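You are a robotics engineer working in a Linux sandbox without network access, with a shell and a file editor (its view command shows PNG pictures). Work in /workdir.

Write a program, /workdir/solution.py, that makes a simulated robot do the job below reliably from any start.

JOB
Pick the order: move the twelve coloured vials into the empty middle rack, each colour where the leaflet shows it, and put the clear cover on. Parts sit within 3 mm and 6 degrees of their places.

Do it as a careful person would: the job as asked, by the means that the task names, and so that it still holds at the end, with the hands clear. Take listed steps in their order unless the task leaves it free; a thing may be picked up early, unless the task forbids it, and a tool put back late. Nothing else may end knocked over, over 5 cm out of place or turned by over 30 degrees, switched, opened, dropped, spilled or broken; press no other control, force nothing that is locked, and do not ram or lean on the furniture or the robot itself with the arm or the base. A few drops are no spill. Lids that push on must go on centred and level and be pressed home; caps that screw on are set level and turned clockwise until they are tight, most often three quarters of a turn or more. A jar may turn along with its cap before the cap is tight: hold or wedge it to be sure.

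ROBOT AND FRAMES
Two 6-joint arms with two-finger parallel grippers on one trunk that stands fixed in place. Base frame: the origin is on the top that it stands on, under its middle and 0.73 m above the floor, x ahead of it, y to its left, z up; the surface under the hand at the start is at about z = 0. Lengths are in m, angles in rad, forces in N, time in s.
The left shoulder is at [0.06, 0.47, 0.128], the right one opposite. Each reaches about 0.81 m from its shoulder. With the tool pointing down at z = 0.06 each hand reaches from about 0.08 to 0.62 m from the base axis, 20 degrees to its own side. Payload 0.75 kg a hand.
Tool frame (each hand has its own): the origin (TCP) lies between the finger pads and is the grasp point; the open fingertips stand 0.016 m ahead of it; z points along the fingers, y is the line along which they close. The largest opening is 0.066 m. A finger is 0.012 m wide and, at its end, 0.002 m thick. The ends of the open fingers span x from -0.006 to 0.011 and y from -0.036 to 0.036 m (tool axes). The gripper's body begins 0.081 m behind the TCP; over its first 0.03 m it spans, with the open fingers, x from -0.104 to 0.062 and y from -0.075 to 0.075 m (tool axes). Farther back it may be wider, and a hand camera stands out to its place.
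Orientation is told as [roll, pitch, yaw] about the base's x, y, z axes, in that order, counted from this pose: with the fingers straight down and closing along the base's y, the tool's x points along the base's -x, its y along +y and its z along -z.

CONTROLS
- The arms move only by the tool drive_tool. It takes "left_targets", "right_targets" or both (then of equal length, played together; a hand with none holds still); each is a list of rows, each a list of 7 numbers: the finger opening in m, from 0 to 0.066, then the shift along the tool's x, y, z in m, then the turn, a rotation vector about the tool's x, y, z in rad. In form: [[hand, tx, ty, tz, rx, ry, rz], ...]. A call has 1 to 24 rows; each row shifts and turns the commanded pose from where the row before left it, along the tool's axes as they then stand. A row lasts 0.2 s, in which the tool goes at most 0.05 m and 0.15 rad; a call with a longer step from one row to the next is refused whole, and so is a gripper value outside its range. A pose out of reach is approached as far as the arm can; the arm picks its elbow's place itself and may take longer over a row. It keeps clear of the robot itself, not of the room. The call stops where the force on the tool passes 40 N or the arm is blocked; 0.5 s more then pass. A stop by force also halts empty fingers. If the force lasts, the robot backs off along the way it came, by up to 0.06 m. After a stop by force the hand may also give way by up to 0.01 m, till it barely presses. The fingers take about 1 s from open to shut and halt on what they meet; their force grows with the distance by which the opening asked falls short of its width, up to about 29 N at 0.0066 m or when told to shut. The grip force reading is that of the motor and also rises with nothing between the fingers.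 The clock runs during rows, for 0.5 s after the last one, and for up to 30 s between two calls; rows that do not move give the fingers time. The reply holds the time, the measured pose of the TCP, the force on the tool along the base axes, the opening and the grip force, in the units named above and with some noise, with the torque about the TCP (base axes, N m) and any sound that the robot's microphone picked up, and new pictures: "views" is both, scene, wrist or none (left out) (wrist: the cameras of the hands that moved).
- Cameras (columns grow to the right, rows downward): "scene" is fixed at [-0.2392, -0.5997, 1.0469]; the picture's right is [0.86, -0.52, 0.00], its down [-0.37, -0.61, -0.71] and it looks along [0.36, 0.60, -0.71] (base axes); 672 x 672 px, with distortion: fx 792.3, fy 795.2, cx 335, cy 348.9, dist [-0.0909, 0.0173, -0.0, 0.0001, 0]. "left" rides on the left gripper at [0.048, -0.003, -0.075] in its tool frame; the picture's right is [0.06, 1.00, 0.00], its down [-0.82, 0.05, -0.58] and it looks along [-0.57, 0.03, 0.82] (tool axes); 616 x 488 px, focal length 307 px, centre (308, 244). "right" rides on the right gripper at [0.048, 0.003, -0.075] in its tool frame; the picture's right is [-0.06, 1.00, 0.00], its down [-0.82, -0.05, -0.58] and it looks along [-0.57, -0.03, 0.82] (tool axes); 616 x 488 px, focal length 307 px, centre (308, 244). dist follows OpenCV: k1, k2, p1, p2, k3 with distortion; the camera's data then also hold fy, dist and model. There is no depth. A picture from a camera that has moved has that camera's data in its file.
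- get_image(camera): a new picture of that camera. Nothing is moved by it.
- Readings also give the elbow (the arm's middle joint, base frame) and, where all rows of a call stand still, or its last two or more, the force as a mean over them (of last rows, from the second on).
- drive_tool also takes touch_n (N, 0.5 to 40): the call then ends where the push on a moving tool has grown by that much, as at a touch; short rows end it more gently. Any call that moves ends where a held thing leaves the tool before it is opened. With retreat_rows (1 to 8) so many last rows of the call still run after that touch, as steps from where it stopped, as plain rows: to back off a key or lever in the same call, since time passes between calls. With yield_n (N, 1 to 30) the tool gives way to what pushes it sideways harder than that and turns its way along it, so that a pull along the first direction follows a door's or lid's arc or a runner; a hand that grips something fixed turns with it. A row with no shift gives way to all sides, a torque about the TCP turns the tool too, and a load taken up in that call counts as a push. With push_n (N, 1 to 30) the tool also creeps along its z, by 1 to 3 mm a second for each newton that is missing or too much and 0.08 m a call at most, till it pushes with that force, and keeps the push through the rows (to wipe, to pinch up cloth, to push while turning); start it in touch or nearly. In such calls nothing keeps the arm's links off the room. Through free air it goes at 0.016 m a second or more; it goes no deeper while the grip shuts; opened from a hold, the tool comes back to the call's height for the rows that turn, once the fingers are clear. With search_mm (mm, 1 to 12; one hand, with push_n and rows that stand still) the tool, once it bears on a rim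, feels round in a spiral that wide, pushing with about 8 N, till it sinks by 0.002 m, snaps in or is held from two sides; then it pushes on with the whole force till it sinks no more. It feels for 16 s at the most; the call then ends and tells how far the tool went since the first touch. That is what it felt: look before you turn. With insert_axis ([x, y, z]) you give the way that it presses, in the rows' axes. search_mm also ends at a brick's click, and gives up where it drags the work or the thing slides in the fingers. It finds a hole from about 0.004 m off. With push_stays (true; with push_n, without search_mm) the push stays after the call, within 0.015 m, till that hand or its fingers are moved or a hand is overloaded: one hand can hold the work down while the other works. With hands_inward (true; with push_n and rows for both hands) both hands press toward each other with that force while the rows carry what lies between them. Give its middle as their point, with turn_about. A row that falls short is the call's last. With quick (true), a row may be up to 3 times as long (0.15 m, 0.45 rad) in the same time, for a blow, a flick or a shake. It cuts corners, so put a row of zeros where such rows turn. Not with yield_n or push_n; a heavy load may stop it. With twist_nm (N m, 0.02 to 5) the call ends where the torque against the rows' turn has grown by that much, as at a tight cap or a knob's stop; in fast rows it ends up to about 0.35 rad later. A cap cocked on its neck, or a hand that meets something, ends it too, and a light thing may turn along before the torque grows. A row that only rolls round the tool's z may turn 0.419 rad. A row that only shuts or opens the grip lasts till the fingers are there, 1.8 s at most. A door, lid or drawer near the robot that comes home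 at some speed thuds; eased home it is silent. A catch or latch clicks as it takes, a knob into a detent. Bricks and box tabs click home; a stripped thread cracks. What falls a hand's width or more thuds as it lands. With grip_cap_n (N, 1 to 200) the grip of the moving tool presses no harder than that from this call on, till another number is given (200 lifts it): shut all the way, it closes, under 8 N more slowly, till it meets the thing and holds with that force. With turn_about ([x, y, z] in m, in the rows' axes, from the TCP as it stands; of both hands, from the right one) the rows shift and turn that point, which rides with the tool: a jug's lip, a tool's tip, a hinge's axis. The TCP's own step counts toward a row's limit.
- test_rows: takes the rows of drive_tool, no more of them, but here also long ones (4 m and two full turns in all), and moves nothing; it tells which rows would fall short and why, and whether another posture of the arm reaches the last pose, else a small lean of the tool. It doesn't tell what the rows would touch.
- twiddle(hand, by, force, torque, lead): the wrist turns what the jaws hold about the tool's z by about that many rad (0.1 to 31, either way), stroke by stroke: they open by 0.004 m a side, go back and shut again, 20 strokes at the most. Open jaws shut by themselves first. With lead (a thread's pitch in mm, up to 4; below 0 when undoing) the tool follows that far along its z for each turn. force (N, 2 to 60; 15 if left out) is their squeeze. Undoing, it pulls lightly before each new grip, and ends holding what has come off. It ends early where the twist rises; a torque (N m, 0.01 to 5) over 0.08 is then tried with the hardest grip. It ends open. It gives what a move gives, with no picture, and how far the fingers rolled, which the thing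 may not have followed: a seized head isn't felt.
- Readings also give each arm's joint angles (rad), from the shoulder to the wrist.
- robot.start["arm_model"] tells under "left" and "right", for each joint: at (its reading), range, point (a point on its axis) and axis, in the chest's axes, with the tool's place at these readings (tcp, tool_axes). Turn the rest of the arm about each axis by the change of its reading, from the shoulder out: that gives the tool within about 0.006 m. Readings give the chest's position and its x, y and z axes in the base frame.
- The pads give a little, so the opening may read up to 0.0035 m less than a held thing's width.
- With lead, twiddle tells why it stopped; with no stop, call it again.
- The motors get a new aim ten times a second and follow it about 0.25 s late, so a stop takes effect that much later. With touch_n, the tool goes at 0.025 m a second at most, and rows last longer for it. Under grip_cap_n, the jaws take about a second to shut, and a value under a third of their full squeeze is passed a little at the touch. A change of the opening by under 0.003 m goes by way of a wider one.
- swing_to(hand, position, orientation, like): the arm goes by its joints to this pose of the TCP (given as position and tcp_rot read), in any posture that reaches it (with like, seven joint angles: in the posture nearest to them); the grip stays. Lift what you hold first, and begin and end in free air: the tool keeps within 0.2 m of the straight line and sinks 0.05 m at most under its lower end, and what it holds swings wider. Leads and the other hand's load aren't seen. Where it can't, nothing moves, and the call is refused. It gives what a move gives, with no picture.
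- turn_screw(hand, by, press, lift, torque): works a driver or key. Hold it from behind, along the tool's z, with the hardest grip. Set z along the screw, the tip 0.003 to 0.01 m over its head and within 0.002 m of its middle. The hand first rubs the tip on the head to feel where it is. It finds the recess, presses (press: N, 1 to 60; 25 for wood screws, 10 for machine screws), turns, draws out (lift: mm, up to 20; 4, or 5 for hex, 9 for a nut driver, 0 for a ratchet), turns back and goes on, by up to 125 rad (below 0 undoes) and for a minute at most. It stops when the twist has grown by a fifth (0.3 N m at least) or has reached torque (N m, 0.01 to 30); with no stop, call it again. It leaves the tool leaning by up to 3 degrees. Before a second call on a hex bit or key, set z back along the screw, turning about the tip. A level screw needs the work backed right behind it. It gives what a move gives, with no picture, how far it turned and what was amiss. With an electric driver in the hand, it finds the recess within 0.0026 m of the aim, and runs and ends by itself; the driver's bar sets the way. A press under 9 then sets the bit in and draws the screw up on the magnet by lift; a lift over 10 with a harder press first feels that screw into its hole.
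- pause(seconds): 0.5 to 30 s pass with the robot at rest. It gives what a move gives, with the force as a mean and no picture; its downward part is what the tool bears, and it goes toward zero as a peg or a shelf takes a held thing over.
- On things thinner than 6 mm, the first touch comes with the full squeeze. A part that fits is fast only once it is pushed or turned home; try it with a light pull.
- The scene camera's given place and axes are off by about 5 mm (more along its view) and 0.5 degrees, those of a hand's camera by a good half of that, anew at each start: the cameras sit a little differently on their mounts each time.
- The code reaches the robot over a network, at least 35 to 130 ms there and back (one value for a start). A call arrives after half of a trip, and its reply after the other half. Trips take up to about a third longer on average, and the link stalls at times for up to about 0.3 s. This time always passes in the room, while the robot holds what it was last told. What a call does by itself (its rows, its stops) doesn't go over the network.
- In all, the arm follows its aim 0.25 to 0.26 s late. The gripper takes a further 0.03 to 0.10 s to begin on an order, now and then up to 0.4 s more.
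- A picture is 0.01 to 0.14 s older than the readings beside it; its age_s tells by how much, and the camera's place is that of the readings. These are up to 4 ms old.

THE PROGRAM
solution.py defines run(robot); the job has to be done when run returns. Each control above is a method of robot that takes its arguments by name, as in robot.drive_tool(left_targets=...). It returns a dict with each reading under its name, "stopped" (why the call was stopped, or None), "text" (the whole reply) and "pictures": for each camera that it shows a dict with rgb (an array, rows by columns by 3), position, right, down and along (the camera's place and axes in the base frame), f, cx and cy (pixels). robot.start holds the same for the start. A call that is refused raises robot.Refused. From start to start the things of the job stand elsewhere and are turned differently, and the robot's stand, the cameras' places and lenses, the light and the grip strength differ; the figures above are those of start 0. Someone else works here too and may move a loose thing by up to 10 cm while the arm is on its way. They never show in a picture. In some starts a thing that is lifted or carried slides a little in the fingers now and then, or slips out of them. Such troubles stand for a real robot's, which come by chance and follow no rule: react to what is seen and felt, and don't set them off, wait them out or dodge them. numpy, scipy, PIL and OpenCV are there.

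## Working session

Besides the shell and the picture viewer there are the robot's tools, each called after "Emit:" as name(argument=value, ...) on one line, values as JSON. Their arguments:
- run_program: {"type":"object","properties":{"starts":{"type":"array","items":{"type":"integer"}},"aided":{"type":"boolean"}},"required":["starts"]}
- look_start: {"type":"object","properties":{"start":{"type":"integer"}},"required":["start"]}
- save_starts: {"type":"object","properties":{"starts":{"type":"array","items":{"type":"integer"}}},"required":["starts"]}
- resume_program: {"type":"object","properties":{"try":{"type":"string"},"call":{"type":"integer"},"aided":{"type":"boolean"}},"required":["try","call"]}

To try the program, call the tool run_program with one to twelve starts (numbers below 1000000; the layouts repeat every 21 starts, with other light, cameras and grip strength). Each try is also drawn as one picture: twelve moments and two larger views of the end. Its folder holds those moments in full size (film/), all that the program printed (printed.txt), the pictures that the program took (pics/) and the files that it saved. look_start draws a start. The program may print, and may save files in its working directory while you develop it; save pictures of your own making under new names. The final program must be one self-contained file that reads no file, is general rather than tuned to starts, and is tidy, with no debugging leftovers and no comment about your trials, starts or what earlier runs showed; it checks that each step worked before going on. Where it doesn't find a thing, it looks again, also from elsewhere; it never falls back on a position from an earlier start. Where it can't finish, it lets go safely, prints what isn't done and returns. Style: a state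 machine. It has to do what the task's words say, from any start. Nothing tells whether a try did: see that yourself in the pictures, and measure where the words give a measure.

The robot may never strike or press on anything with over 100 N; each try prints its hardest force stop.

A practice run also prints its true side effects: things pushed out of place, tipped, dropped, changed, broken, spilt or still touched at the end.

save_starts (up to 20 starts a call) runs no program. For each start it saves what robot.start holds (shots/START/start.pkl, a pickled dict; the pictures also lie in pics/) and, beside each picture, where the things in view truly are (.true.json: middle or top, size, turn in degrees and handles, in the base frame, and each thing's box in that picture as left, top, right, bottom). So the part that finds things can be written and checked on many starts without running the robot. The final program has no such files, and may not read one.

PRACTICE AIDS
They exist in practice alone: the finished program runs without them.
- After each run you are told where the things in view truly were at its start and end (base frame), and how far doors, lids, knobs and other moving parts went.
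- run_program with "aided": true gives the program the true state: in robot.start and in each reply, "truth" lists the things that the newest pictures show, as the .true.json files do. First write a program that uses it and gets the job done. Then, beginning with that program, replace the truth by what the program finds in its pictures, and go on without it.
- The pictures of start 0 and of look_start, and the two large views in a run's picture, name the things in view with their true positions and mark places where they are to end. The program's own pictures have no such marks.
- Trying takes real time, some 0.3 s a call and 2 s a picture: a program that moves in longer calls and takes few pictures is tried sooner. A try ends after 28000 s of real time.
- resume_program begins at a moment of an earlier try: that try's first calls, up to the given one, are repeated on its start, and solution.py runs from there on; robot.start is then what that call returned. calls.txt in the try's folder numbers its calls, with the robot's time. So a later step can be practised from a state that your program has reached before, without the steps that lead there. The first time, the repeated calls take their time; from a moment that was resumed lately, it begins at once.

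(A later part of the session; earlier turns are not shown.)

```bash
cd /workdir && cat src/j_job.py
```

```text
# ----------------------------------------------------------------------------------------------
# The job, as a state machine
# ----------------------------------------------------------------------------------------------
STATIONS = ((-0.03, 0.08), (-0.11, 0.14), (-0.2, 0.07), (-0.2, 0.22), (-0.17, 0.35), (-0.11, 0.27),
            (-0.03, 0.33), (0.03, 0.2), (0.11, 0.33), (0.13, 0.2), (0.09, 0.07))  # x and |y| of what is looked at
FAR_STATIONS = ((-0.28, 0.15), (-0.1, 0.48), (0.05, 0.48), (0.2, 0.45), (0.22, 0.3))
RACK_STATIONS = np.array([[0.0, -0.05, 0.05], [0.03, 0.0, 0.05], [0.0, 0.05, 0.05], [-0.03, 0.0, 0.05]])
# Kept clear of until the first survey has shown what is there: the leaflet's side, and all that lies about.
UNSEEN = [Solid(Pose(np.array([0.273, 0.0, 0.105]), rot_y(np.radians(30))), (0.05, 0.4, 0.15)),
          upright((0, 0), (0.25, 0.65), 0.068)]
MOST_TROUBLES, MOST_PICKS, MOST_TRIES = 20, 60, 8


class State(Enum):
    FIND_BOARD = auto()
    SURVEY = auto()
    CHOOSE = auto()
    TAKE = auto()
    CARRY = auto()
    INSERT = auto()
    SET_DOWN = auto()
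    CHECK_RACK = auto()
    CHOOSE_COVER = auto()
    PUT_COVER = auto()
    CHECK_COVER = auto()
    RECOVER = auto()
    FINISH = auto()
    DONE = auto()


class Job:
    def __init__(self, robot):
        self.robot, self.random = robot, np.random.default_rng(0)
        self.arms = [Arm(robot, "right"), Arm(robot, "left")]
        self.arm = self.arms[1]  # the arm at work; the other one is parked
        self.leaflet = self.order = self.cover = None
        self.vials, self.towel, self.stocked = [], [], set(range(12, len(WELLS)))
        self.thing = self.origin = self.move = self.hold = self.planner = None  # what is being moved, and how
        self.surveys = self.troubles = self.picks = self.tries = 0
        self.misses = 0  # surveys since a vial last went in
        self.filled = self.covered = False

    def run(self):
        state = State.FIND_BOARD
        while state is not State.DONE:
            try:
                state = getattr(self, state.name.lower())()
            except (Trouble, self.robot.Refused) as trouble:
                print(f"{state.name}: {trouble}")
                self.troubles += 1
                state = (State.RECOVER if self.troubles < MOST_TROUBLES else
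                         State.FINISH if self.troubles < MOST_TROUBLES + 3 else State.DONE)
        if not self.filled:
            print("Not done: wells", ", ".join(f"{'ABC'[well // 4]}{well % 4 + 1}" for well in self.open_wells()) or "unchecked")
        print("The order is picked and covered." if self.covered else "Not done: the cover is not on.")

    # -- what is known ------------------------------------------------------------------------
    def solids(self):
        """All that a hand has to keep away from, but for the thing that it is after."""
        solids = fixtures(self.arm.base) + self.towel + ([self.leaflet.solid()] if self.leaflet else UNSEEN)
        solids += [upright(WELLS[well], (CAP_RADIUS,) * 2, SEATED + CAP_LENGTH / 2, is_round=True) for well in self.stocked]
        solids += [vial.solid() for vial in self.vials if vial is not self.thing]
        return solids + (self.cover.solids() if self.cover and self.cover is not self.thing else [])

    def spheres(self):
        hand = hand_spheres(max(self.arm.opening, self.arm.width))
        if self.hold is None:
            return hand
        return np.concatenate([hand, np.c_[self.hold.apply(self.thing.spheres[:, :3]), self.thing.spheres[:, 3]]])

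    def placed(self, vial):
        return vial.well is not None and vial.well < 12 and self.order[vial.well] == vial.colour

    def open_wells(self):
        filled = {vial.well for vial in self.vials if self.placed(vial)}
        return [well for well in range(12) if well not in filled]

    def holds(self):
        return self.arm.opening == 0 and self.arm.width > 0.006

    def locate(self, view):
        standing = [vial.pose.apply(UP * CAP_LENGTH / 2) for vial in self.vials if vial.axis[2] > 0.9]
        return self.arm.locate(view, standing)

    def look(self):
        view = self.arm.picture()
        self.locate(view)
        return view

    def look_at_load(self):
        """Locates the hand, and finds how the thing now sits in its fingers."""
        if not self.holds():
            raise Trouble("the hand has lost what it held")
        self.thing.pose = self.arm.tool @ self.hold
        view = self.look()
        tool, fits = self.arm.tool, []
        for pitch, loose in ((0, 1), (0, 4), (0.3, 4), (-0.3, 4), (0.6, 4), (-0.6, 4), (1.0, 4), (-1.0, 4)):
            self.thing.pose = tool @ Pose(PINCH - rot_y(pitch) @ PINCH, rot_y(pitch)) @ self.hold
            share = self.thing.refit([view], turned(loose ** 2 * self.thing.play, tool.R))
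            fits.append((share - 0.1 * (loose > 1), self.thing.pose))
            if fits[-1][0] > 0.62:
                break
        share, pose = max(fits, key=lambda fit: fit[0])
        if share > 0.3:
            self.hold = tool.inverse() @ pose
        self.thing.pose = tool @ self.hold

    # -- moves that several states share ------------------------------------------------------
    def go(self, target, look=False):
        travel(self.arm, target, self.solids(), self.spheres(), look)

    def rise(self, look=False):
        rise_clear(self.arm, self.spheres(), look)

    def park(self):
        base = self.arm.base
        self.go(Pose(base.apply([0.25, self.arm.shoulder[1], 0.22]), base.R @ TOOL_DOWN))

    def use(self, arm):
        if arm is not self.arm:
            self.park()
            self.arm = arm

    def views_of(self, points, distance, heading=0.0):
        """Pictures of the points, not yet located, with the fingers wide open."""
        self.thing, views = None, []
        self.rise()
        self.arm.opening = WIDE_OPEN
        for point in points:
            pose = viewpoint(self.arm, point, distance, self.solids(), self.spheres(), heading)
            if pose is not None:
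                self.go(pose, look=True)
                views.append(self.arm.picture())
        return views

    def rack_views(self):
        views = self.views_of(RACK_STATIONS, 0.22)
        for view in views:
            self.locate(view)
        return views

    def lower(self, place, height):
        """Brings the load over its place, then down to a height above it, and looks again.
        Returns the tool's pose with the load in its place; None if the load has slid too far for that."""
        planned = self.hold
        self.go(place @ self.hold.inverse(), look=True)
        for low in (False, True):
            if low:
                self.arm.move((place @ self.hold.inverse()).shifted(height * UP), look=True)
            self.look_at_load()
            if np.linalg.norm(planned.step_to(self.hold) / np.repeat([0.007, 0.2], 3)) > 1:
                self.rise(look=True)
                return None
        return place @ self.hold.inverse()

    def let_go(self, opening):
        """Opens the fingers, draws them straight up, and looks."""
        self.arm.grip(opening)
        self.hold = None
        self.arm.creep(self.arm.tool.shifted(0.012 * UP), stride=0.004)
        self.arm.move(raised(self.arm.tool.shifted(0.025 * UP), self.spheres()), look=True)
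        return self.look()

    # -- the states ---------------------------------------------------------------------------
    def find_board(self):
        pictures = self.robot.start["pictures"]
        if self.troubles:
            for arm in self.arms:
                arm.start_from(Pose(np.zeros(3), np.eye(3)))
                arm.move(Pose(np.array([0.25, arm.shoulder[1] * self.random.uniform(0.4, 1), 0.25]), tool_axes(0.0, 0.3)), 0.03)
            pictures = {camera: self.robot.get_image(camera=camera)["pictures"][camera] for camera in pictures}
        base = find_board([View(pictures["scene"])]) or find_board([View(picture) for picture in pictures.values()])
        if base is None:
            raise Trouble("the board is not in sight")
        for arm in self.arms:
            arm.start_from(base)
        return State.SURVEY

    def survey(self):
        """Each hand looks over its half of the table, each time from other places."""
        views, again = [], self.surveys > 0
        for arm in (self.arms[::-1] if again and self.arm is self.arms[1] else self.arms):
            self.use(arm)
            stations = np.array(STATIONS + FAR_STATIONS * (self.misses > 1)) * (1, np.sign(arm.shoulder[1]))
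            stations += again * self.random.uniform(-0.025, 0.025, stations.shape)
            own = self.views_of(np.c_[stations, np.full(len(stations), 0.02)], 0.27, self.random.uniform(-0.5, 0.5) * again)
            if not again:
                arm.calibrate_mount(own)
            if sum(self.locate(view) for view in own) < 3:
                raise Trouble("the hand's camera does not recognise the board")
            views += own
        self.surveys, self.misses = self.surveys + 1, self.misses + 1
        self.leaflet = find_leaflet(views) or self.leaflet
        if self.order is None and self.leaflet:
            self.order = self.leaflet.read(views)
        if self.order is None:
            raise Trouble("the leaflet cannot be read")
        self.towel, self.cover = [Towel(views)], find_cover(views, [self.cover.pose] if self.cover else [])
        if self.filled:
            return State.CHOOSE_COVER
        found = [vial for vial in self.vials if self.placed(vial) and vial.confirmed(views) and self.placed(vial)]
        found = find_vials(views, fixtures(self.arm.base) + [self.leaflet.solid()] + self.towel, found)
        self.vials = [vial for colour in range(len(COLOURS))
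                      for vial in [vial for vial in found if vial.colour == colour][:sum(self.order == colour)]]
        self.stocked -= {vial.well for vial in self.vials}
        return State.CHOOSE

    def choose(self):
        """Picks the next well, row by row as the leaflet has it, and a vial for it."""
        wells, loose = self.open_wells(), [vial for vial in self.vials if not self.placed(vial)]
        if not wells:
            return State.CHECK_RACK
        if self.picks >= MOST_PICKS:
            return State.FINISH
        shoulders = np.array([arm.frames()[0].p[:2] for arm in self.arms])
        cost = np.zeros((len(wells), len(loose)))
        for (i, well), (j, vial) in itertools.product(enumerate(wells), enumerate(loose)):
            shoulder = shoulders[np.linalg.norm(shoulders - vial.pose.p[:2], axis=1).argmin()]
            cost[i, j] = (((WELLS[well] - shoulder) ** 2).sum() + 10 * (vial.colour != self.order[well])
                          - 0.002 * (12 - well) * (vial is self.thing))
        pairs = [(wells[i], loose[j]) for i, j in zip(*linear_sum_assignment(cost)) if cost[i, j] < 5]
        if self.misses < 3 and wells[0] not in dict(pairs):
            raise Trouble(f"no {COLOURS[self.order[wells[0]]]} vial is in sight")
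        for well, self.thing in pairs:
            self.planner = Planner(self.arms, well, self.solids())
            self.move = self.planner.take_move(self.thing)
            if np.isfinite(self.move.value):
                return State.TAKE
        raise Trouble("no vial that is needed can be reached")

    def take(self):
        """Grips the chosen thing, if a close look finds it where it was, and lifts it."""
        thing, target = self.thing, self.move.tool
        self.use(self.move.arm)
        self.rise()
        self.arm.opening = thing.gap
        grasp, seen = thing.pose.inverse() @ target, thing.pose
        self.go(target, look=True)
        for height in (None, 0.025):
            if height is not None:
                if self.arm.tool.p[2] < target.p[2] + height + 0.012:
                    break
                self.arm.move(target.shifted(height * UP), look=True)
            view = self.look()
            share = thing.refit([view], doubt([0.002, 0.002, 0.0006 if view.located else 0.002], [0.004, 0.004, 0.03]))
            if share < 0.4 or np.linalg.norm(thing.pose.p - seen.p) > 0.007:
                thing.pose = seen
                raise Trouble("the thing to take is not where it was")
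            target = thing.pose @ grasp
        self.picks, self.tries, self.origin = self.picks + 1, 0, thing.pose
        self.arm.move(target.shifted(0.018 * UP))
        if self.arm.creep(target, stride=0.004) > 0.004:
            raise Trouble("the fingers met something")
        self.arm.grip(0.0)
        if not self.holds() or self.arm.width > 0.016:
            raise Trouble("the grip missed")
        self.hold = self.arm.tool.inverse() @ thing.pose
        self.hold = self.hold.shifted([0, -self.hold.apply(thing.pose.local(target.apply(PINCH)))[1], 0])
        if within(thing.pose.p, RACKS, RACK_HALF) and self.arm.creep(self.arm.tool.shifted(0.024 * UP), stride=0.004) > 0.004:
            self.let_go(thing.gap)
            raise Trouble("the thing sticks in the rack")
        self.rise(look=True)
        return State.CARRY

    def carry(self):
        """Sees how the load is held, and decides where it goes: back where it was if nothing else works."""
        self.look_at_load()
        self.tries += 1
        if self.thing is self.cover:
            self.move, state = seat_move(self.arm, self.hold, self.solids()), State.PUT_COVER
        else:
            self.move = self.planner.leave_move(self.arm, self.hold, insert=self.tries < MOST_TRIES - 2)
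            state = State.SET_DOWN if self.move.well is None else State.INSERT
        if self.tries < MOST_TRIES and np.isfinite(self.move.value):
            return state
        self.move = Move(0.0, self.arm, self.origin @ self.hold.inverse(), self.hold)
        return State.SET_DOWN

    def insert(self):
        vial = self.thing
        target = self.lower(self.move.tool @ self.hold, 0.032)
        if target is None:
            return State.CARRY
        aside = unit(target.R[:, 0] * (1, 1, 0)) * 0.0015 * (self.tries > 2) * (-1) ** self.tries
        if self.arm.creep(target.shifted(aside), self.hold.apply(FOOT)) > 0.011:
            self.arm.creep(self.arm.tool.shifted(0.012 * UP), self.hold.apply(FOOT), stride=0.004)
            self.rise(look=True)
            return State.CARRY
        vial.pose = Pose(np.r_[WELLS[self.move.well], SEATED], np.eye(3))
        if not (vial.confirmed([self.let_go(RELEASE_GAP)]) and self.placed(vial)):
            raise Trouble("the vial does not sit in its well")
        self.misses = 0
        return State.CHOOSE

    def set_down(self):
        thing, place = self.thing, self.move.tool @ self.hold
        target = self.lower(place, 0.02)
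        if target is None:
            return State.CARRY
        self.arm.creep(target.shifted(-0.003 * UP), self.hold.p)
        thing.pose = Pose(np.r_[self.arm.tool.apply(self.hold.p)[:2], place.p[2]], place.R)
        if thing.refit([self.let_go(thing.gap)], doubt([0.003, 0.003, 0.0006], [0.004, 0.004, 0.05])) < 0.4:
            raise Trouble("the thing is not where it was put")
        return State.CHOOSE_COVER if self.filled else State.CHOOSE

    def check_rack(self):
        views = self.rack_views()
        if not all(vial.confirmed(views) for vial in self.vials) or self.open_wells():
            raise Trouble("the rack does not look like the leaflet")
        self.filled = True
        return State.CHOOSE_COVER

    def choose_cover(self):
        if self.cover is None:
            raise Trouble("the cover is not in sight")
        if self.cover.seated:
            self.covered = True
        if self.covered or self.picks >= MOST_PICKS:
            return State.FINISH
        self.thing = self.cover
        self.move = cover_move(self.arms, self.cover, self.solids())
        if not np.isfinite(self.move.value):
            raise Trouble("the cover cannot be reached")
        return State.TAKE

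    def put_cover(self):
        """Lowers the cover over the vials and presses it onto the rack's ledge."""
        place = self.move.tool @ self.hold
        target = self.lower(place, 0.02)
        if target is None:
            return State.CARRY
        if self.arm.creep(target.shifted(-0.008 * UP), self.hold.p) > 0.012:
            self.rise(look=True)
            return State.CARRY
        self.cover.pose = place
        self.let_go(self.cover.gap)
        return State.CHECK_COVER

    def check_cover(self):
        if self.cover.refit(self.rack_views(), doubt(0.002, 0.03)) < 0.4:
            raise Trouble("the cover is not seen on the rack")
        return State.CHOOSE_COVER

    def recover(self):
        if self.surveys == 0:
            return State.FIND_BOARD
        if self.hold is not None and self.holds():
            self.rise(look=True)
            return State.CARRY
        if self.holds():
            self.arm.grip(min(self.arm.width + 0.012, WIDE_OPEN))
        self.hold = None
        return State.SURVEY

    def finish(self):
        """Sets down what is still held, and takes the hand away."""
        if self.hold is not None and self.holds():
            self.arm.creep(self.arm.tool.shifted(-self.arm.tool.p[2] * UP), stride=0.005)
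            self.let_go(self.thing.gap)
        self.thing = self.hold = None
        if self.surveys:
            self.park()
        return State.DONE


def run(robot):
    Job(robot).run()
```

```bash
cd /workdir && cat src/d_board.py src/f_vials.py
```

```text
# ----------------------------------------------------------------------------------------------
# Finding the board
# ----------------------------------------------------------------------------------------------
def grid(xs, ys, height):
    x, y = np.meshgrid(xs, ys, indexing="ij")
    return np.stack([x, y, np.full_like(x, height)], -1)


def within(points, centres, half):
    """Whether the points lie over any of the rectangles with these centres."""
    return (np.abs(points[..., None, :2] - np.reshape(centres, (-1, 2))) < half).all(-1).any(-1)


def find_board(views):
    """The robot's base in the board's frame, from views in the base frame; None if no board shows."""
    cell, best = 0.004, (0.0, None)
    shape = grid(np.arange(-40, 41) * cell, np.arange(-85, 86) * cell, 0.0)
    racks, mat = within(shape, RACKS, RACK_HALF), within(shape, (0, 0), MAT_HALF)
    layers = ((RACK_TOP - 0.005, racks - 0.5 * ~racks, lambda rgb: blueness(rgb) > 0.4),
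              (BOARD_TOP, 0.5 * (mat & ~racks) - 1.0 * ~mat, lambda rgb: greenness(rgb) > 0.06))
    masks = [[test(cv2.blur(view.rgb, (3, 3))).astype(np.float32) for view in views] for _, _, test in layers]
    xs, ys = np.arange(0.0, 0.7, cell), np.arange(-0.7, 0.7, cell)
    for yaw in np.radians(np.arange(-24, 25, 1.5)):
        score = 0
        for (height, wanted, _), layer in zip(layers, masks):
            points = grid(xs, ys, height) @ rot_z(yaw).T
            pixels = [view.project(points) for view in views]
            seen = np.max([sample(mask, uv) * view.shows(uv) for view, mask, uv in zip(views, layer, pixels)], axis=0)
            score = score + cv2.matchTemplate(seen, wanted.astype(np.float32), cv2.TM_CCORR)
        i, j = np.unravel_index(score.argmax(), score.shape)
        if score[i, j] > best[0]:
            best = (score[i, j], Pose(rot_z(yaw) @ [xs[i + 40], ys[j + 85], 0.0], rot_z(yaw)))
    find_board.score = best[0] / racks.sum()
    return best[1].inverse() if best[0] > 0.7 * racks.sum() else None


# ----------------------------------------------------------------------------------------------
# Fitting a thing's edges to pictures
# ----------------------------------------------------------------------------------------------
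def measure_body(view, pose, model, reach):
    """Edge strengths across the model's edges, and how these move as its pose is nudged."""
    pieces, kind = model.edges(pose, view.pose.p)
    a, b, outside = (view.project(pose.apply(pieces[:, k])) for k in range(3))
    normal = outward_normals(a, b, outside)
    use = view.shows((a + b) / 2 - 2 * normal, 1) & view.shows((a + b) / 2 + 2 * normal, 1)
    if not use.any():
        return np.zeros((0, 2 * reach + 1)), np.zeros((0, 2 * reach + 1)), np.zeros((0, 6)), kind[use]
    middle = pieces[use, :2].mean(1)
    moved = np.stack([view.project(pose.nudged(1e-6 * e).apply(middle)) for e in np.eye(6)], -1)
    jacobian = np.einsum("ni,nij->nj", normal[use], moved - view.project(pose.apply(middle))[..., None]) / 1e-6
    colours = edge_profiles(view.rgb.astype(np.float32), a[use], b[use], normal[use], reach, along=3)
    return *model.strengths(colours, kind[use]), jacobian, kind[use]


def fit_body(views, guess, model, spread):
    """The pose and the share of edges found, from a guess that is off by spread."""
    def measure(pose, reach):
        return [np.concatenate(part) for part in zip(*(measure_body(view, pose, model, reach) for view in views))]

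    information, jacobian = np.linalg.inv(spread), measure(guess, 3)[2] if views else ()
    if len(jacobian) < 6:
        return guess, 0.0
    reach = int(np.clip(2.5 * np.percentile(np.sqrt(((jacobian @ spread) * jacobian).sum(1)), 80), 5, 40))
    strength, _, jacobian, _ = measure(guess, reach)
    pose = guess.nudged(best_nudge(np.clip(strength, 0, 1), jacobian, spread))
    for reach, scale in ((6, 2.0), (5, 1.0), (4, 0.7)):
        strength, sharp, jacobian, kind = measure(pose, reach)
        if len(jacobian) < 6:
            return guess, 0.0
        near = 1 - 0.5 * np.linspace(-1, 1, strength.shape[1]) ** 2
        offsets, height = peak_offsets(np.minimum(strength, 1 + 0.1 * strength) * near, sharp)
        weights = np.clip(2 * height - 0.5, 0, 1)
        step, _ = robust_step(jacobian, offsets, weights, information, pose.step_to(guess), scale)
        pose = pose.nudged(step)
    agree = (weights > 0.2) & (np.abs(offsets - jacobian @ step) < 1.2)
    return pose, agree.sum() / (len(agree) + 2)


def doubt(shift, angle):
    """A pose's covariance from standard deviations of its position and of its turn."""
    return np.diag(np.r_[np.broadcast_to(shift, 3), np.broadcast_to(angle, 3)] ** 2)


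def turned(spread, axes):
    """A pose's covariance, given in these axes, in the outer ones."""
    both = np.kron(np.eye(2), axes)
    return both @ spread @ both.T


class Thing:
    """Something that is moved. Its kind tells its edges and their strengths, the spheres that outline it,
    the gap between the fingers that takes it, and its play in their grip."""
    pose: Pose

    def refit(self, views, spread):
        """Corrects its pose, which is off by spread, from the views; returns the share of its edges found."""
        self.pose, share = fit_body(views, self.pose, self, spread)
        return share


def rise(values):
    """The change across each place of a profile."""
    padded = np.concatenate([values[:, :1], values, values[:, -1:]], 1)
    return padded[:, 2:] - padded[:, :-2]


# ----------------------------------------------------------------------------------------------
# Vials. A vial's pose is that of its cap's middle, with z pointing away from the foot.
# ----------------------------------------------------------------------------------------------
COLOURS = ("red", "yellow", "green", "black")
RED, YELLOW, GREEN, BLACK = range(4)
FOOT = np.array([0.0, 0.0, CAP_LENGTH / 2 - VIAL_LENGTH])
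LIQUID = (-0.0385, -0.027)  # where the amber part ends and begins
SEATED = WELL_FLOOR - FOOT[2]  # a cap's height in a rack
CAP_EDGE, TUBE_EDGE, LIQUID_EDGE = range(3)


def ramp(x, low, high):
    return np.clip((x - low) / (high - low), 0, 1)


def cap_shades(rgb):
    """How much a colour is that of a red, yellow, green or black cap; then its log brightness."""
    log = log_colour(rgb)
    a, b, level = log[..., 0] - log[..., 1], log[..., 2] - log[..., 1], log.max(-1)
    return np.stack([ramp(a - np.maximum(b, 0), 0.25, 0.55) * ramp(a + b, -0.1, 0.2),
                     ramp(-b, 0.3, 0.7) * ramp(a, -0.5, -0.3) * ramp(a, 0.8, 0.6),
                     ramp(-a - b, 0.55, 1.0) * ramp(-a, 0.35, 0.6),
                     ramp(level, 5.1, 4.5) * ramp(b, 1.0, 0.75) * ramp(b, -0.25, -0.05) * ramp(np.abs(a), 0.6, 0.4),
                     level], -1).astype(np.float32)


def circle(count):
    angles = np.arange(count) * 2 * np.pi / count
    return np.stack([np.cos(angles), np.sin(angles)], 1)


def frame_along(axis):
    """Axes whose z is the given one."""
    axis = unit(np.asarray(axis, float))
    y = unit(np.cross(axis, np.where(np.abs(axis[..., 2:]) < 0.9, UP, [1.0, 0.0, 0.0])))
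    return np.stack([np.cross(y, axis), y, axis], -1)


def support(points):
    """The height of the table, board or rack under the points."""
    return np.where(within(points, RACKS, DECK_HALF), RACK_TOP, BOARD_TOP * within(points, (0, 0), BOARD_HALF))


@dataclass(eq=False)
class Vial(Thing):
    colour: int
    pose: Pose
    score: float = 0.0  # how well the pictures bear it out
    spheres = np.array([[0, 0, z, CAP_RADIUS] for z in np.linspace(FOOT[2] + CAP_RADIUS, 0, 5)])
    gap, play = 0.026, doubt([0.001, 0.0005, 0.0015], [0.012, 0.03, 0.012])

    @property
    def axis(self):
        return self.pose.R[:, 2]

    @property
    def foot(self):
        return self.pose.apply(FOOT)

    @property
    def well(self):
        """The well that it stands in, or None."""
        apart = np.linalg.norm(WELLS - self.pose.p[:2], axis=1)
        return int(apart.argmin()) if apart.min() < 0.004 and abs(self.pose.p[2] - SEATED) < 0.004 else None

    def confirmed(self, views):
        """Refits it, and tells whether the views show a vial of its colour there."""
        views = [view for view in views if view.faces(self.pose.p)]
        return (self.refit(views, doubt([0.0007, 0.0007, 0.001], 0.015)) > 0.4
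                and cap_votes(views, self.pose.p, self.colour)[0] > 0.1)

    def solid(self):
        return Solid(Pose(self.pose.apply(FOOT + UP * VIAL_LENGTH / 2), self.pose.R),
                     (CAP_RADIUS, CAP_RADIUS, VIAL_LENGTH / 2), is_round=True)

    def edges(self, pose, eye):
        """Short pieces of its visible edges, in its own frame: both ends and a point outside; and their kinds."""
        eye = pose.local(eye)
        towards, pieces, kinds = np.arctan2(eye[1], eye[0]), [], []

        def at(radius, angle, z):
            return [radius * np.cos(towards + angle), radius * np.sin(towards + angle), z]

        def arc(radius, z, outwards, far, kind):
            for angle in np.linspace(-1.0, 1.0, 7) + np.pi * far:
                pieces.append([at(radius, angle - 0.12, z), at(radius, angle + 0.12, z), at(radius, angle, z + outwards)])
                kinds.append(kind)

        def sides(radius, heights, kind):
            for z, angle in itertools.product(heights, np.array([-1, 1]) * np.arccos(radius / max(np.hypot(*eye[:2]), 0.008))):
                pieces.append([at(radius, angle, z - 0.0015), at(radius, angle, z + 0.0015), at(radius + 0.002, angle, z)])
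                kinds.append(kind)

        top = CAP_LENGTH / 2
        arc(CAP_RADIUS - 0.0004, top, 0.002, eye[2] > top, CAP_EDGE)
        arc(TUBE_RADIUS, -top, -0.002, False, CAP_EDGE)
        sides(CAP_RADIUS, (-0.0045, 0.0, 0.0045), CAP_EDGE)
        sides(TUBE_RADIUS, np.arange(-0.011, -0.038, -0.0037), TUBE_EDGE)
        arc(TUBE_RADIUS, LIQUID[1], 0.002, False, LIQUID_EDGE)
        arc(TUBE_RADIUS, LIQUID[0], -0.002, False, LIQUID_EDGE)
        pieces, kinds = np.array(pieces), np.array(kinds)
        middle = pieces[:, :2].mean(1)
        past_cap = middle + (eye - middle) * np.clip((-top - middle[:, 2:]) / (eye[2] - middle[:, 2:]), 0, 1)
        hidden = (kinds != CAP_EDGE) & (eye[2] > -top) & (np.hypot(*past_cap[:, :2].T) < CAP_RADIUS + 0.0007)
        hidden |= pose.apply(middle)[:, 2] < support(pose.apply(middle)) + 0.001
        return pieces[~hidden], kinds[~hidden]

    def strengths(self, colours, kind):
        log, shade = log_colour(colours), cap_shades(colours)[..., self.colour]
        change, sharp = np.linalg.norm(rise(log), axis=-1), np.linalg.norm(rise(colours), axis=-1)
        inside, outside = np.roll(shade, 2, axis=1), np.roll(shade, -2, axis=1)
        cap = rise(log.max(-1)) / 0.3 * inside if self.colour == BLACK else change / 0.5 * inside * (1 - outside)
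        amber = -rise(log[..., 1] - log[..., 2]) / 0.12
        return (np.choose(kind[:, None], (cap, change / 0.25, amber)),
                np.where(kind[:, None] == LIQUID_EDGE, amber, sharp))


def shade_map(view):
    """The view's cap shades, without the board's black clips and yellow label."""
    shades = cap_shades(cv2.GaussianBlur(view.rgb, (0, 0), 0.8))
    corners = np.array(list(itertools.product((-1, 1), repeat=3)))
    patches = [(YELLOW, np.r_[LABEL_CENTRE, BOARD_TOP] + corners * np.r_[LABEL_HALF + 0.001, 0])]
    for rack, (centre, half), sign in itertools.product(RACKS, CLIPS, corners[::2, :2]):
        patches.append((BLACK, np.r_[rack + sign * centre, BOARD_TOP + 0.003] + corners * np.r_[half, 0.003]))
    for colour, points in patches:
        if view.pose.local(points)[:, 2].min() > 0.02:
            patch = np.zeros(view.free.shape, np.uint8)
            cv2.fillConvexPoly(patch, cv2.convexHull(np.rint(view.project(points)).astype(np.int32)), 1)
            shades[patch > 0, colour] = 0
    return np.ascontiguousarray(shades[..., :4]), np.ascontiguousarray(shades[..., 4])


def cap_evidence(view, points):
    """How much the view shows a cap of each colour at the points, and how much it counts there."""
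    if view.shades is None:
        view.shades = shade_map(view)
    pattern = np.concatenate([[[0, 0]], 0.0048 * circle(6), 0.0115 * circle(10)])
    sight = unit(points - view.pose.p)
    uv = view.project(points[..., None, :] + pattern @ np.swapaxes(frame_along(sight)[..., :2], -1, -2))
    shown = view.shows(uv, 1)
    shades, level = (sample(image, uv) for image in view.shades)
    inner, ring = shades[..., :7, :].mean(-2), shades[..., 7:, :].mean(-2)
    alone = ramp(ring, 0.7, 0.3)
    around = np.sort(np.where(shown[..., 7:], level[..., 7:], 9.0), -1)[..., 2]
    alone[..., BLACK] = ramp(around - level[..., :7].mean(-1), 0.1, 0.55)
    return inner ** 2 * alone, shown[..., :7].all(-1) * ramp(-sight[..., 2], 0.3, 0.8)


def cap_votes(views, points, colour):
    """The views' weighted verdict on a cap at the points, and how many of them show it."""
    evidence, weight = zip(*(cap_evidence(view, points) for view in views))
    evidence, weight = np.array(evidence)[..., colour], np.array(weight)
    return (evidence * weight).sum(0) / (weight.sum(0) + 0.6), ((evidence > 0.2) & (weight > 0.1)).sum(0)


def cap_pixels(view):
    """Pixels and colours of the spots in one view that look like caps."""
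    uv = grid(np.arange(2, view.free.shape[1], 3.0), np.arange(2, view.free.shape[0], 3.0), 0)[..., :2]
    points = view.on_level(uv, 0.03)
    near = within(points, (0, 0), BOARD_HALF + 0.17) & view.shows(uv)
    evidence = np.zeros(uv.shape[:2] + (4,), np.float32)
    found, weight = cap_evidence(view, points[near])
    evidence[near] = found * (weight[:, None] > 0.1)
    smooth = cv2.GaussianBlur(evidence, (0, 0), 1.0)
    i, j, colour = np.nonzero((smooth == cv2.dilate(smooth, np.ones((5, 5)))) & (evidence > 0.3))
    return uv[i, j], colour


def body_evidence(views, cap, axes):
    """For many axes: how much the views show a vial's tube running from the cap against each."""
    total, count = np.zeros(len(axes)), 0.5
    along = np.array([-0.012, -0.017, -0.022, -0.030, -0.033, -0.036])
    for view in views:
        sight = unit(cap - view.pose.p)
        across = np.cross(axes, sight)
        line = cap + along[:, None] * axes[:, None]
        uv = view.project(line[:, :, None] + np.array([-0.0072, -0.0038, 0, 0.0038, 0.0072])[:, None] * unit(across)[:, None, None])
        log = log_colour(sample(cv2.blur(view.rgb, (2, 2)), uv))
        warm = (log[..., 1:4, 0] + log[..., 1:4, 1]).mean(-1) / 2 - log[..., 1:4, 2].mean(-1)
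        amber = ramp(warm[:, 3:].min(1) - warm[:, :3].mean(1), 0.05, 0.3) * ramp(np.abs(warm[:, :3]).mean(1), 0.6, 0.4)
        edges = ramp(np.linalg.norm(log[:, :, [0, 4]] - log[:, :, [1, 3]], axis=-1), 0.05, 0.4).mean((1, 2))
        total += (0.7 * amber + 0.3 * edges) * view.shows(uv[:, 4, 2]) * ramp(np.linalg.norm(across, axis=1), 0.15, 0.35)
        count += 1
    return total / count


def shape_vial(views, cap, colour):
    """The vial that best fits a cap: in a well, standing, or with its foot resting somewhere."""
    steps = np.arange(2500) + 0.5
    height = 1 - steps / 1800
    axes = np.c_[np.sqrt(1 - height ** 2)[:, None] * np.c_[np.cos(2.39996 * steps), np.sin(2.39996 * steps)], height]
    feet = cap + FOOT[2] * axes
    gaps = feet[:, 2] - TUBE_RADIUS * np.hypot(*axes[:, :2].T)
    axes = axes[(gaps > -0.005) & (gaps < support(feet) + 0.01) | (steps < 1)]
    body = body_evidence(views, cap, axes)
    best, floor, apart = body.argmax(), float(support(cap)), np.linalg.norm(WELLS - cap[:2], axis=1)
    guesses = [(Pose(cap, frame_along(axes[best])), doubt(0.002, 0.08), body[best])]
    if apart.min() < 0.005 and abs(cap[2] - SEATED) < 0.007:
        guesses.append((Pose(np.r_[WELLS[apart.argmin()], SEATED], np.eye(3)), doubt([0.001, 0.001, 0.0003], 0.003), 0.8))
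    elif abs(cap[2] + FOOT[2] - floor) < 0.007:
        guesses.append((Pose(np.r_[cap[:2], floor - FOOT[2]], np.eye(3)), doubt([0.002, 0.002, 0.0003], 0.003), body[0] + 0.2))
    vials = []
    for pose, spread, likely in guesses:
        vials.append(Vial(colour, pose))
        share = vials[-1].refit(views, spread)
        vials[-1].score = (share + 0.5 * likely) * (share > 0.42)
        vials[-1].scores = [share, likely]
    return max(vials, key=lambda vial: vial.score)


def find_vials(views, solids, known):
    """The known vials and, best first, those that two or more views show; solids are where none can be."""
    heights, near = np.arange(0.004, 0.072, 0.002), np.array(list(itertools.product((-0.002, 0, 0.002), repeat=3)))
    spots = [(view, *cap_pixels(view)) for view in views]
    rays = np.concatenate([np.stack([view.on_level(uv, height) for height in heights], 1) for view, uv, _ in spots])
    colours, caps = np.concatenate([colour for _, _, colour in spots]), []
    for colour in np.unique(colours):
        points = rays[colours == colour]
        votes, count = cap_votes(views, points, colour)
        best = (votes * (count >= 2)).argmax(1)
        rows = np.flatnonzero((votes * (count >= 2)).max(1) > 0.2)
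        points = points[rows, best[rows]]
        for _ in range(2 if len(rows) else 0):
            weight = cap_votes(views, points[:, None] + near, colour)[0][..., None] ** 4
            points = points + (weight * near).sum(1) / weight.sum(1)
        if len(rows):
            caps += zip(cap_votes(views, points, colour)[0], points, itertools.repeat(int(colour)))
    found, tried = [], []
    for votes, cap, colour in sorted(caps, key=lambda entry: -entry[0]):
        if (votes < 0.2 or any(kind == colour and np.linalg.norm(cap - other) < 0.009 for kind, other in tried)
                or any(vial.solid().distance(cap) < 0.002 for vial in known + [vial for vial in found if vial.score > 1.6])
                or min(solid.distance(cap) for solid in solids) < 0.003):
            continue
        tried.append((colour, cap))
        found.append(shape_vial([view for view in views if view.faces(cap)], cap, colour))
        found[-1].score += 0.7 * votes
        found[-1].scores = np.array([votes] + found[-1].scores + [found[-1].score])
    vials = list(known)
    for vial in sorted(found, key=lambda vial: -vial.score):
        middle = vial.pose.apply(vial.spheres[:, :3])
        if vial.score > 1.0 and all(other.solid().distance(middle).min() > 0.002 for other in vials):
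            vials.append(vial)
    return vials
```

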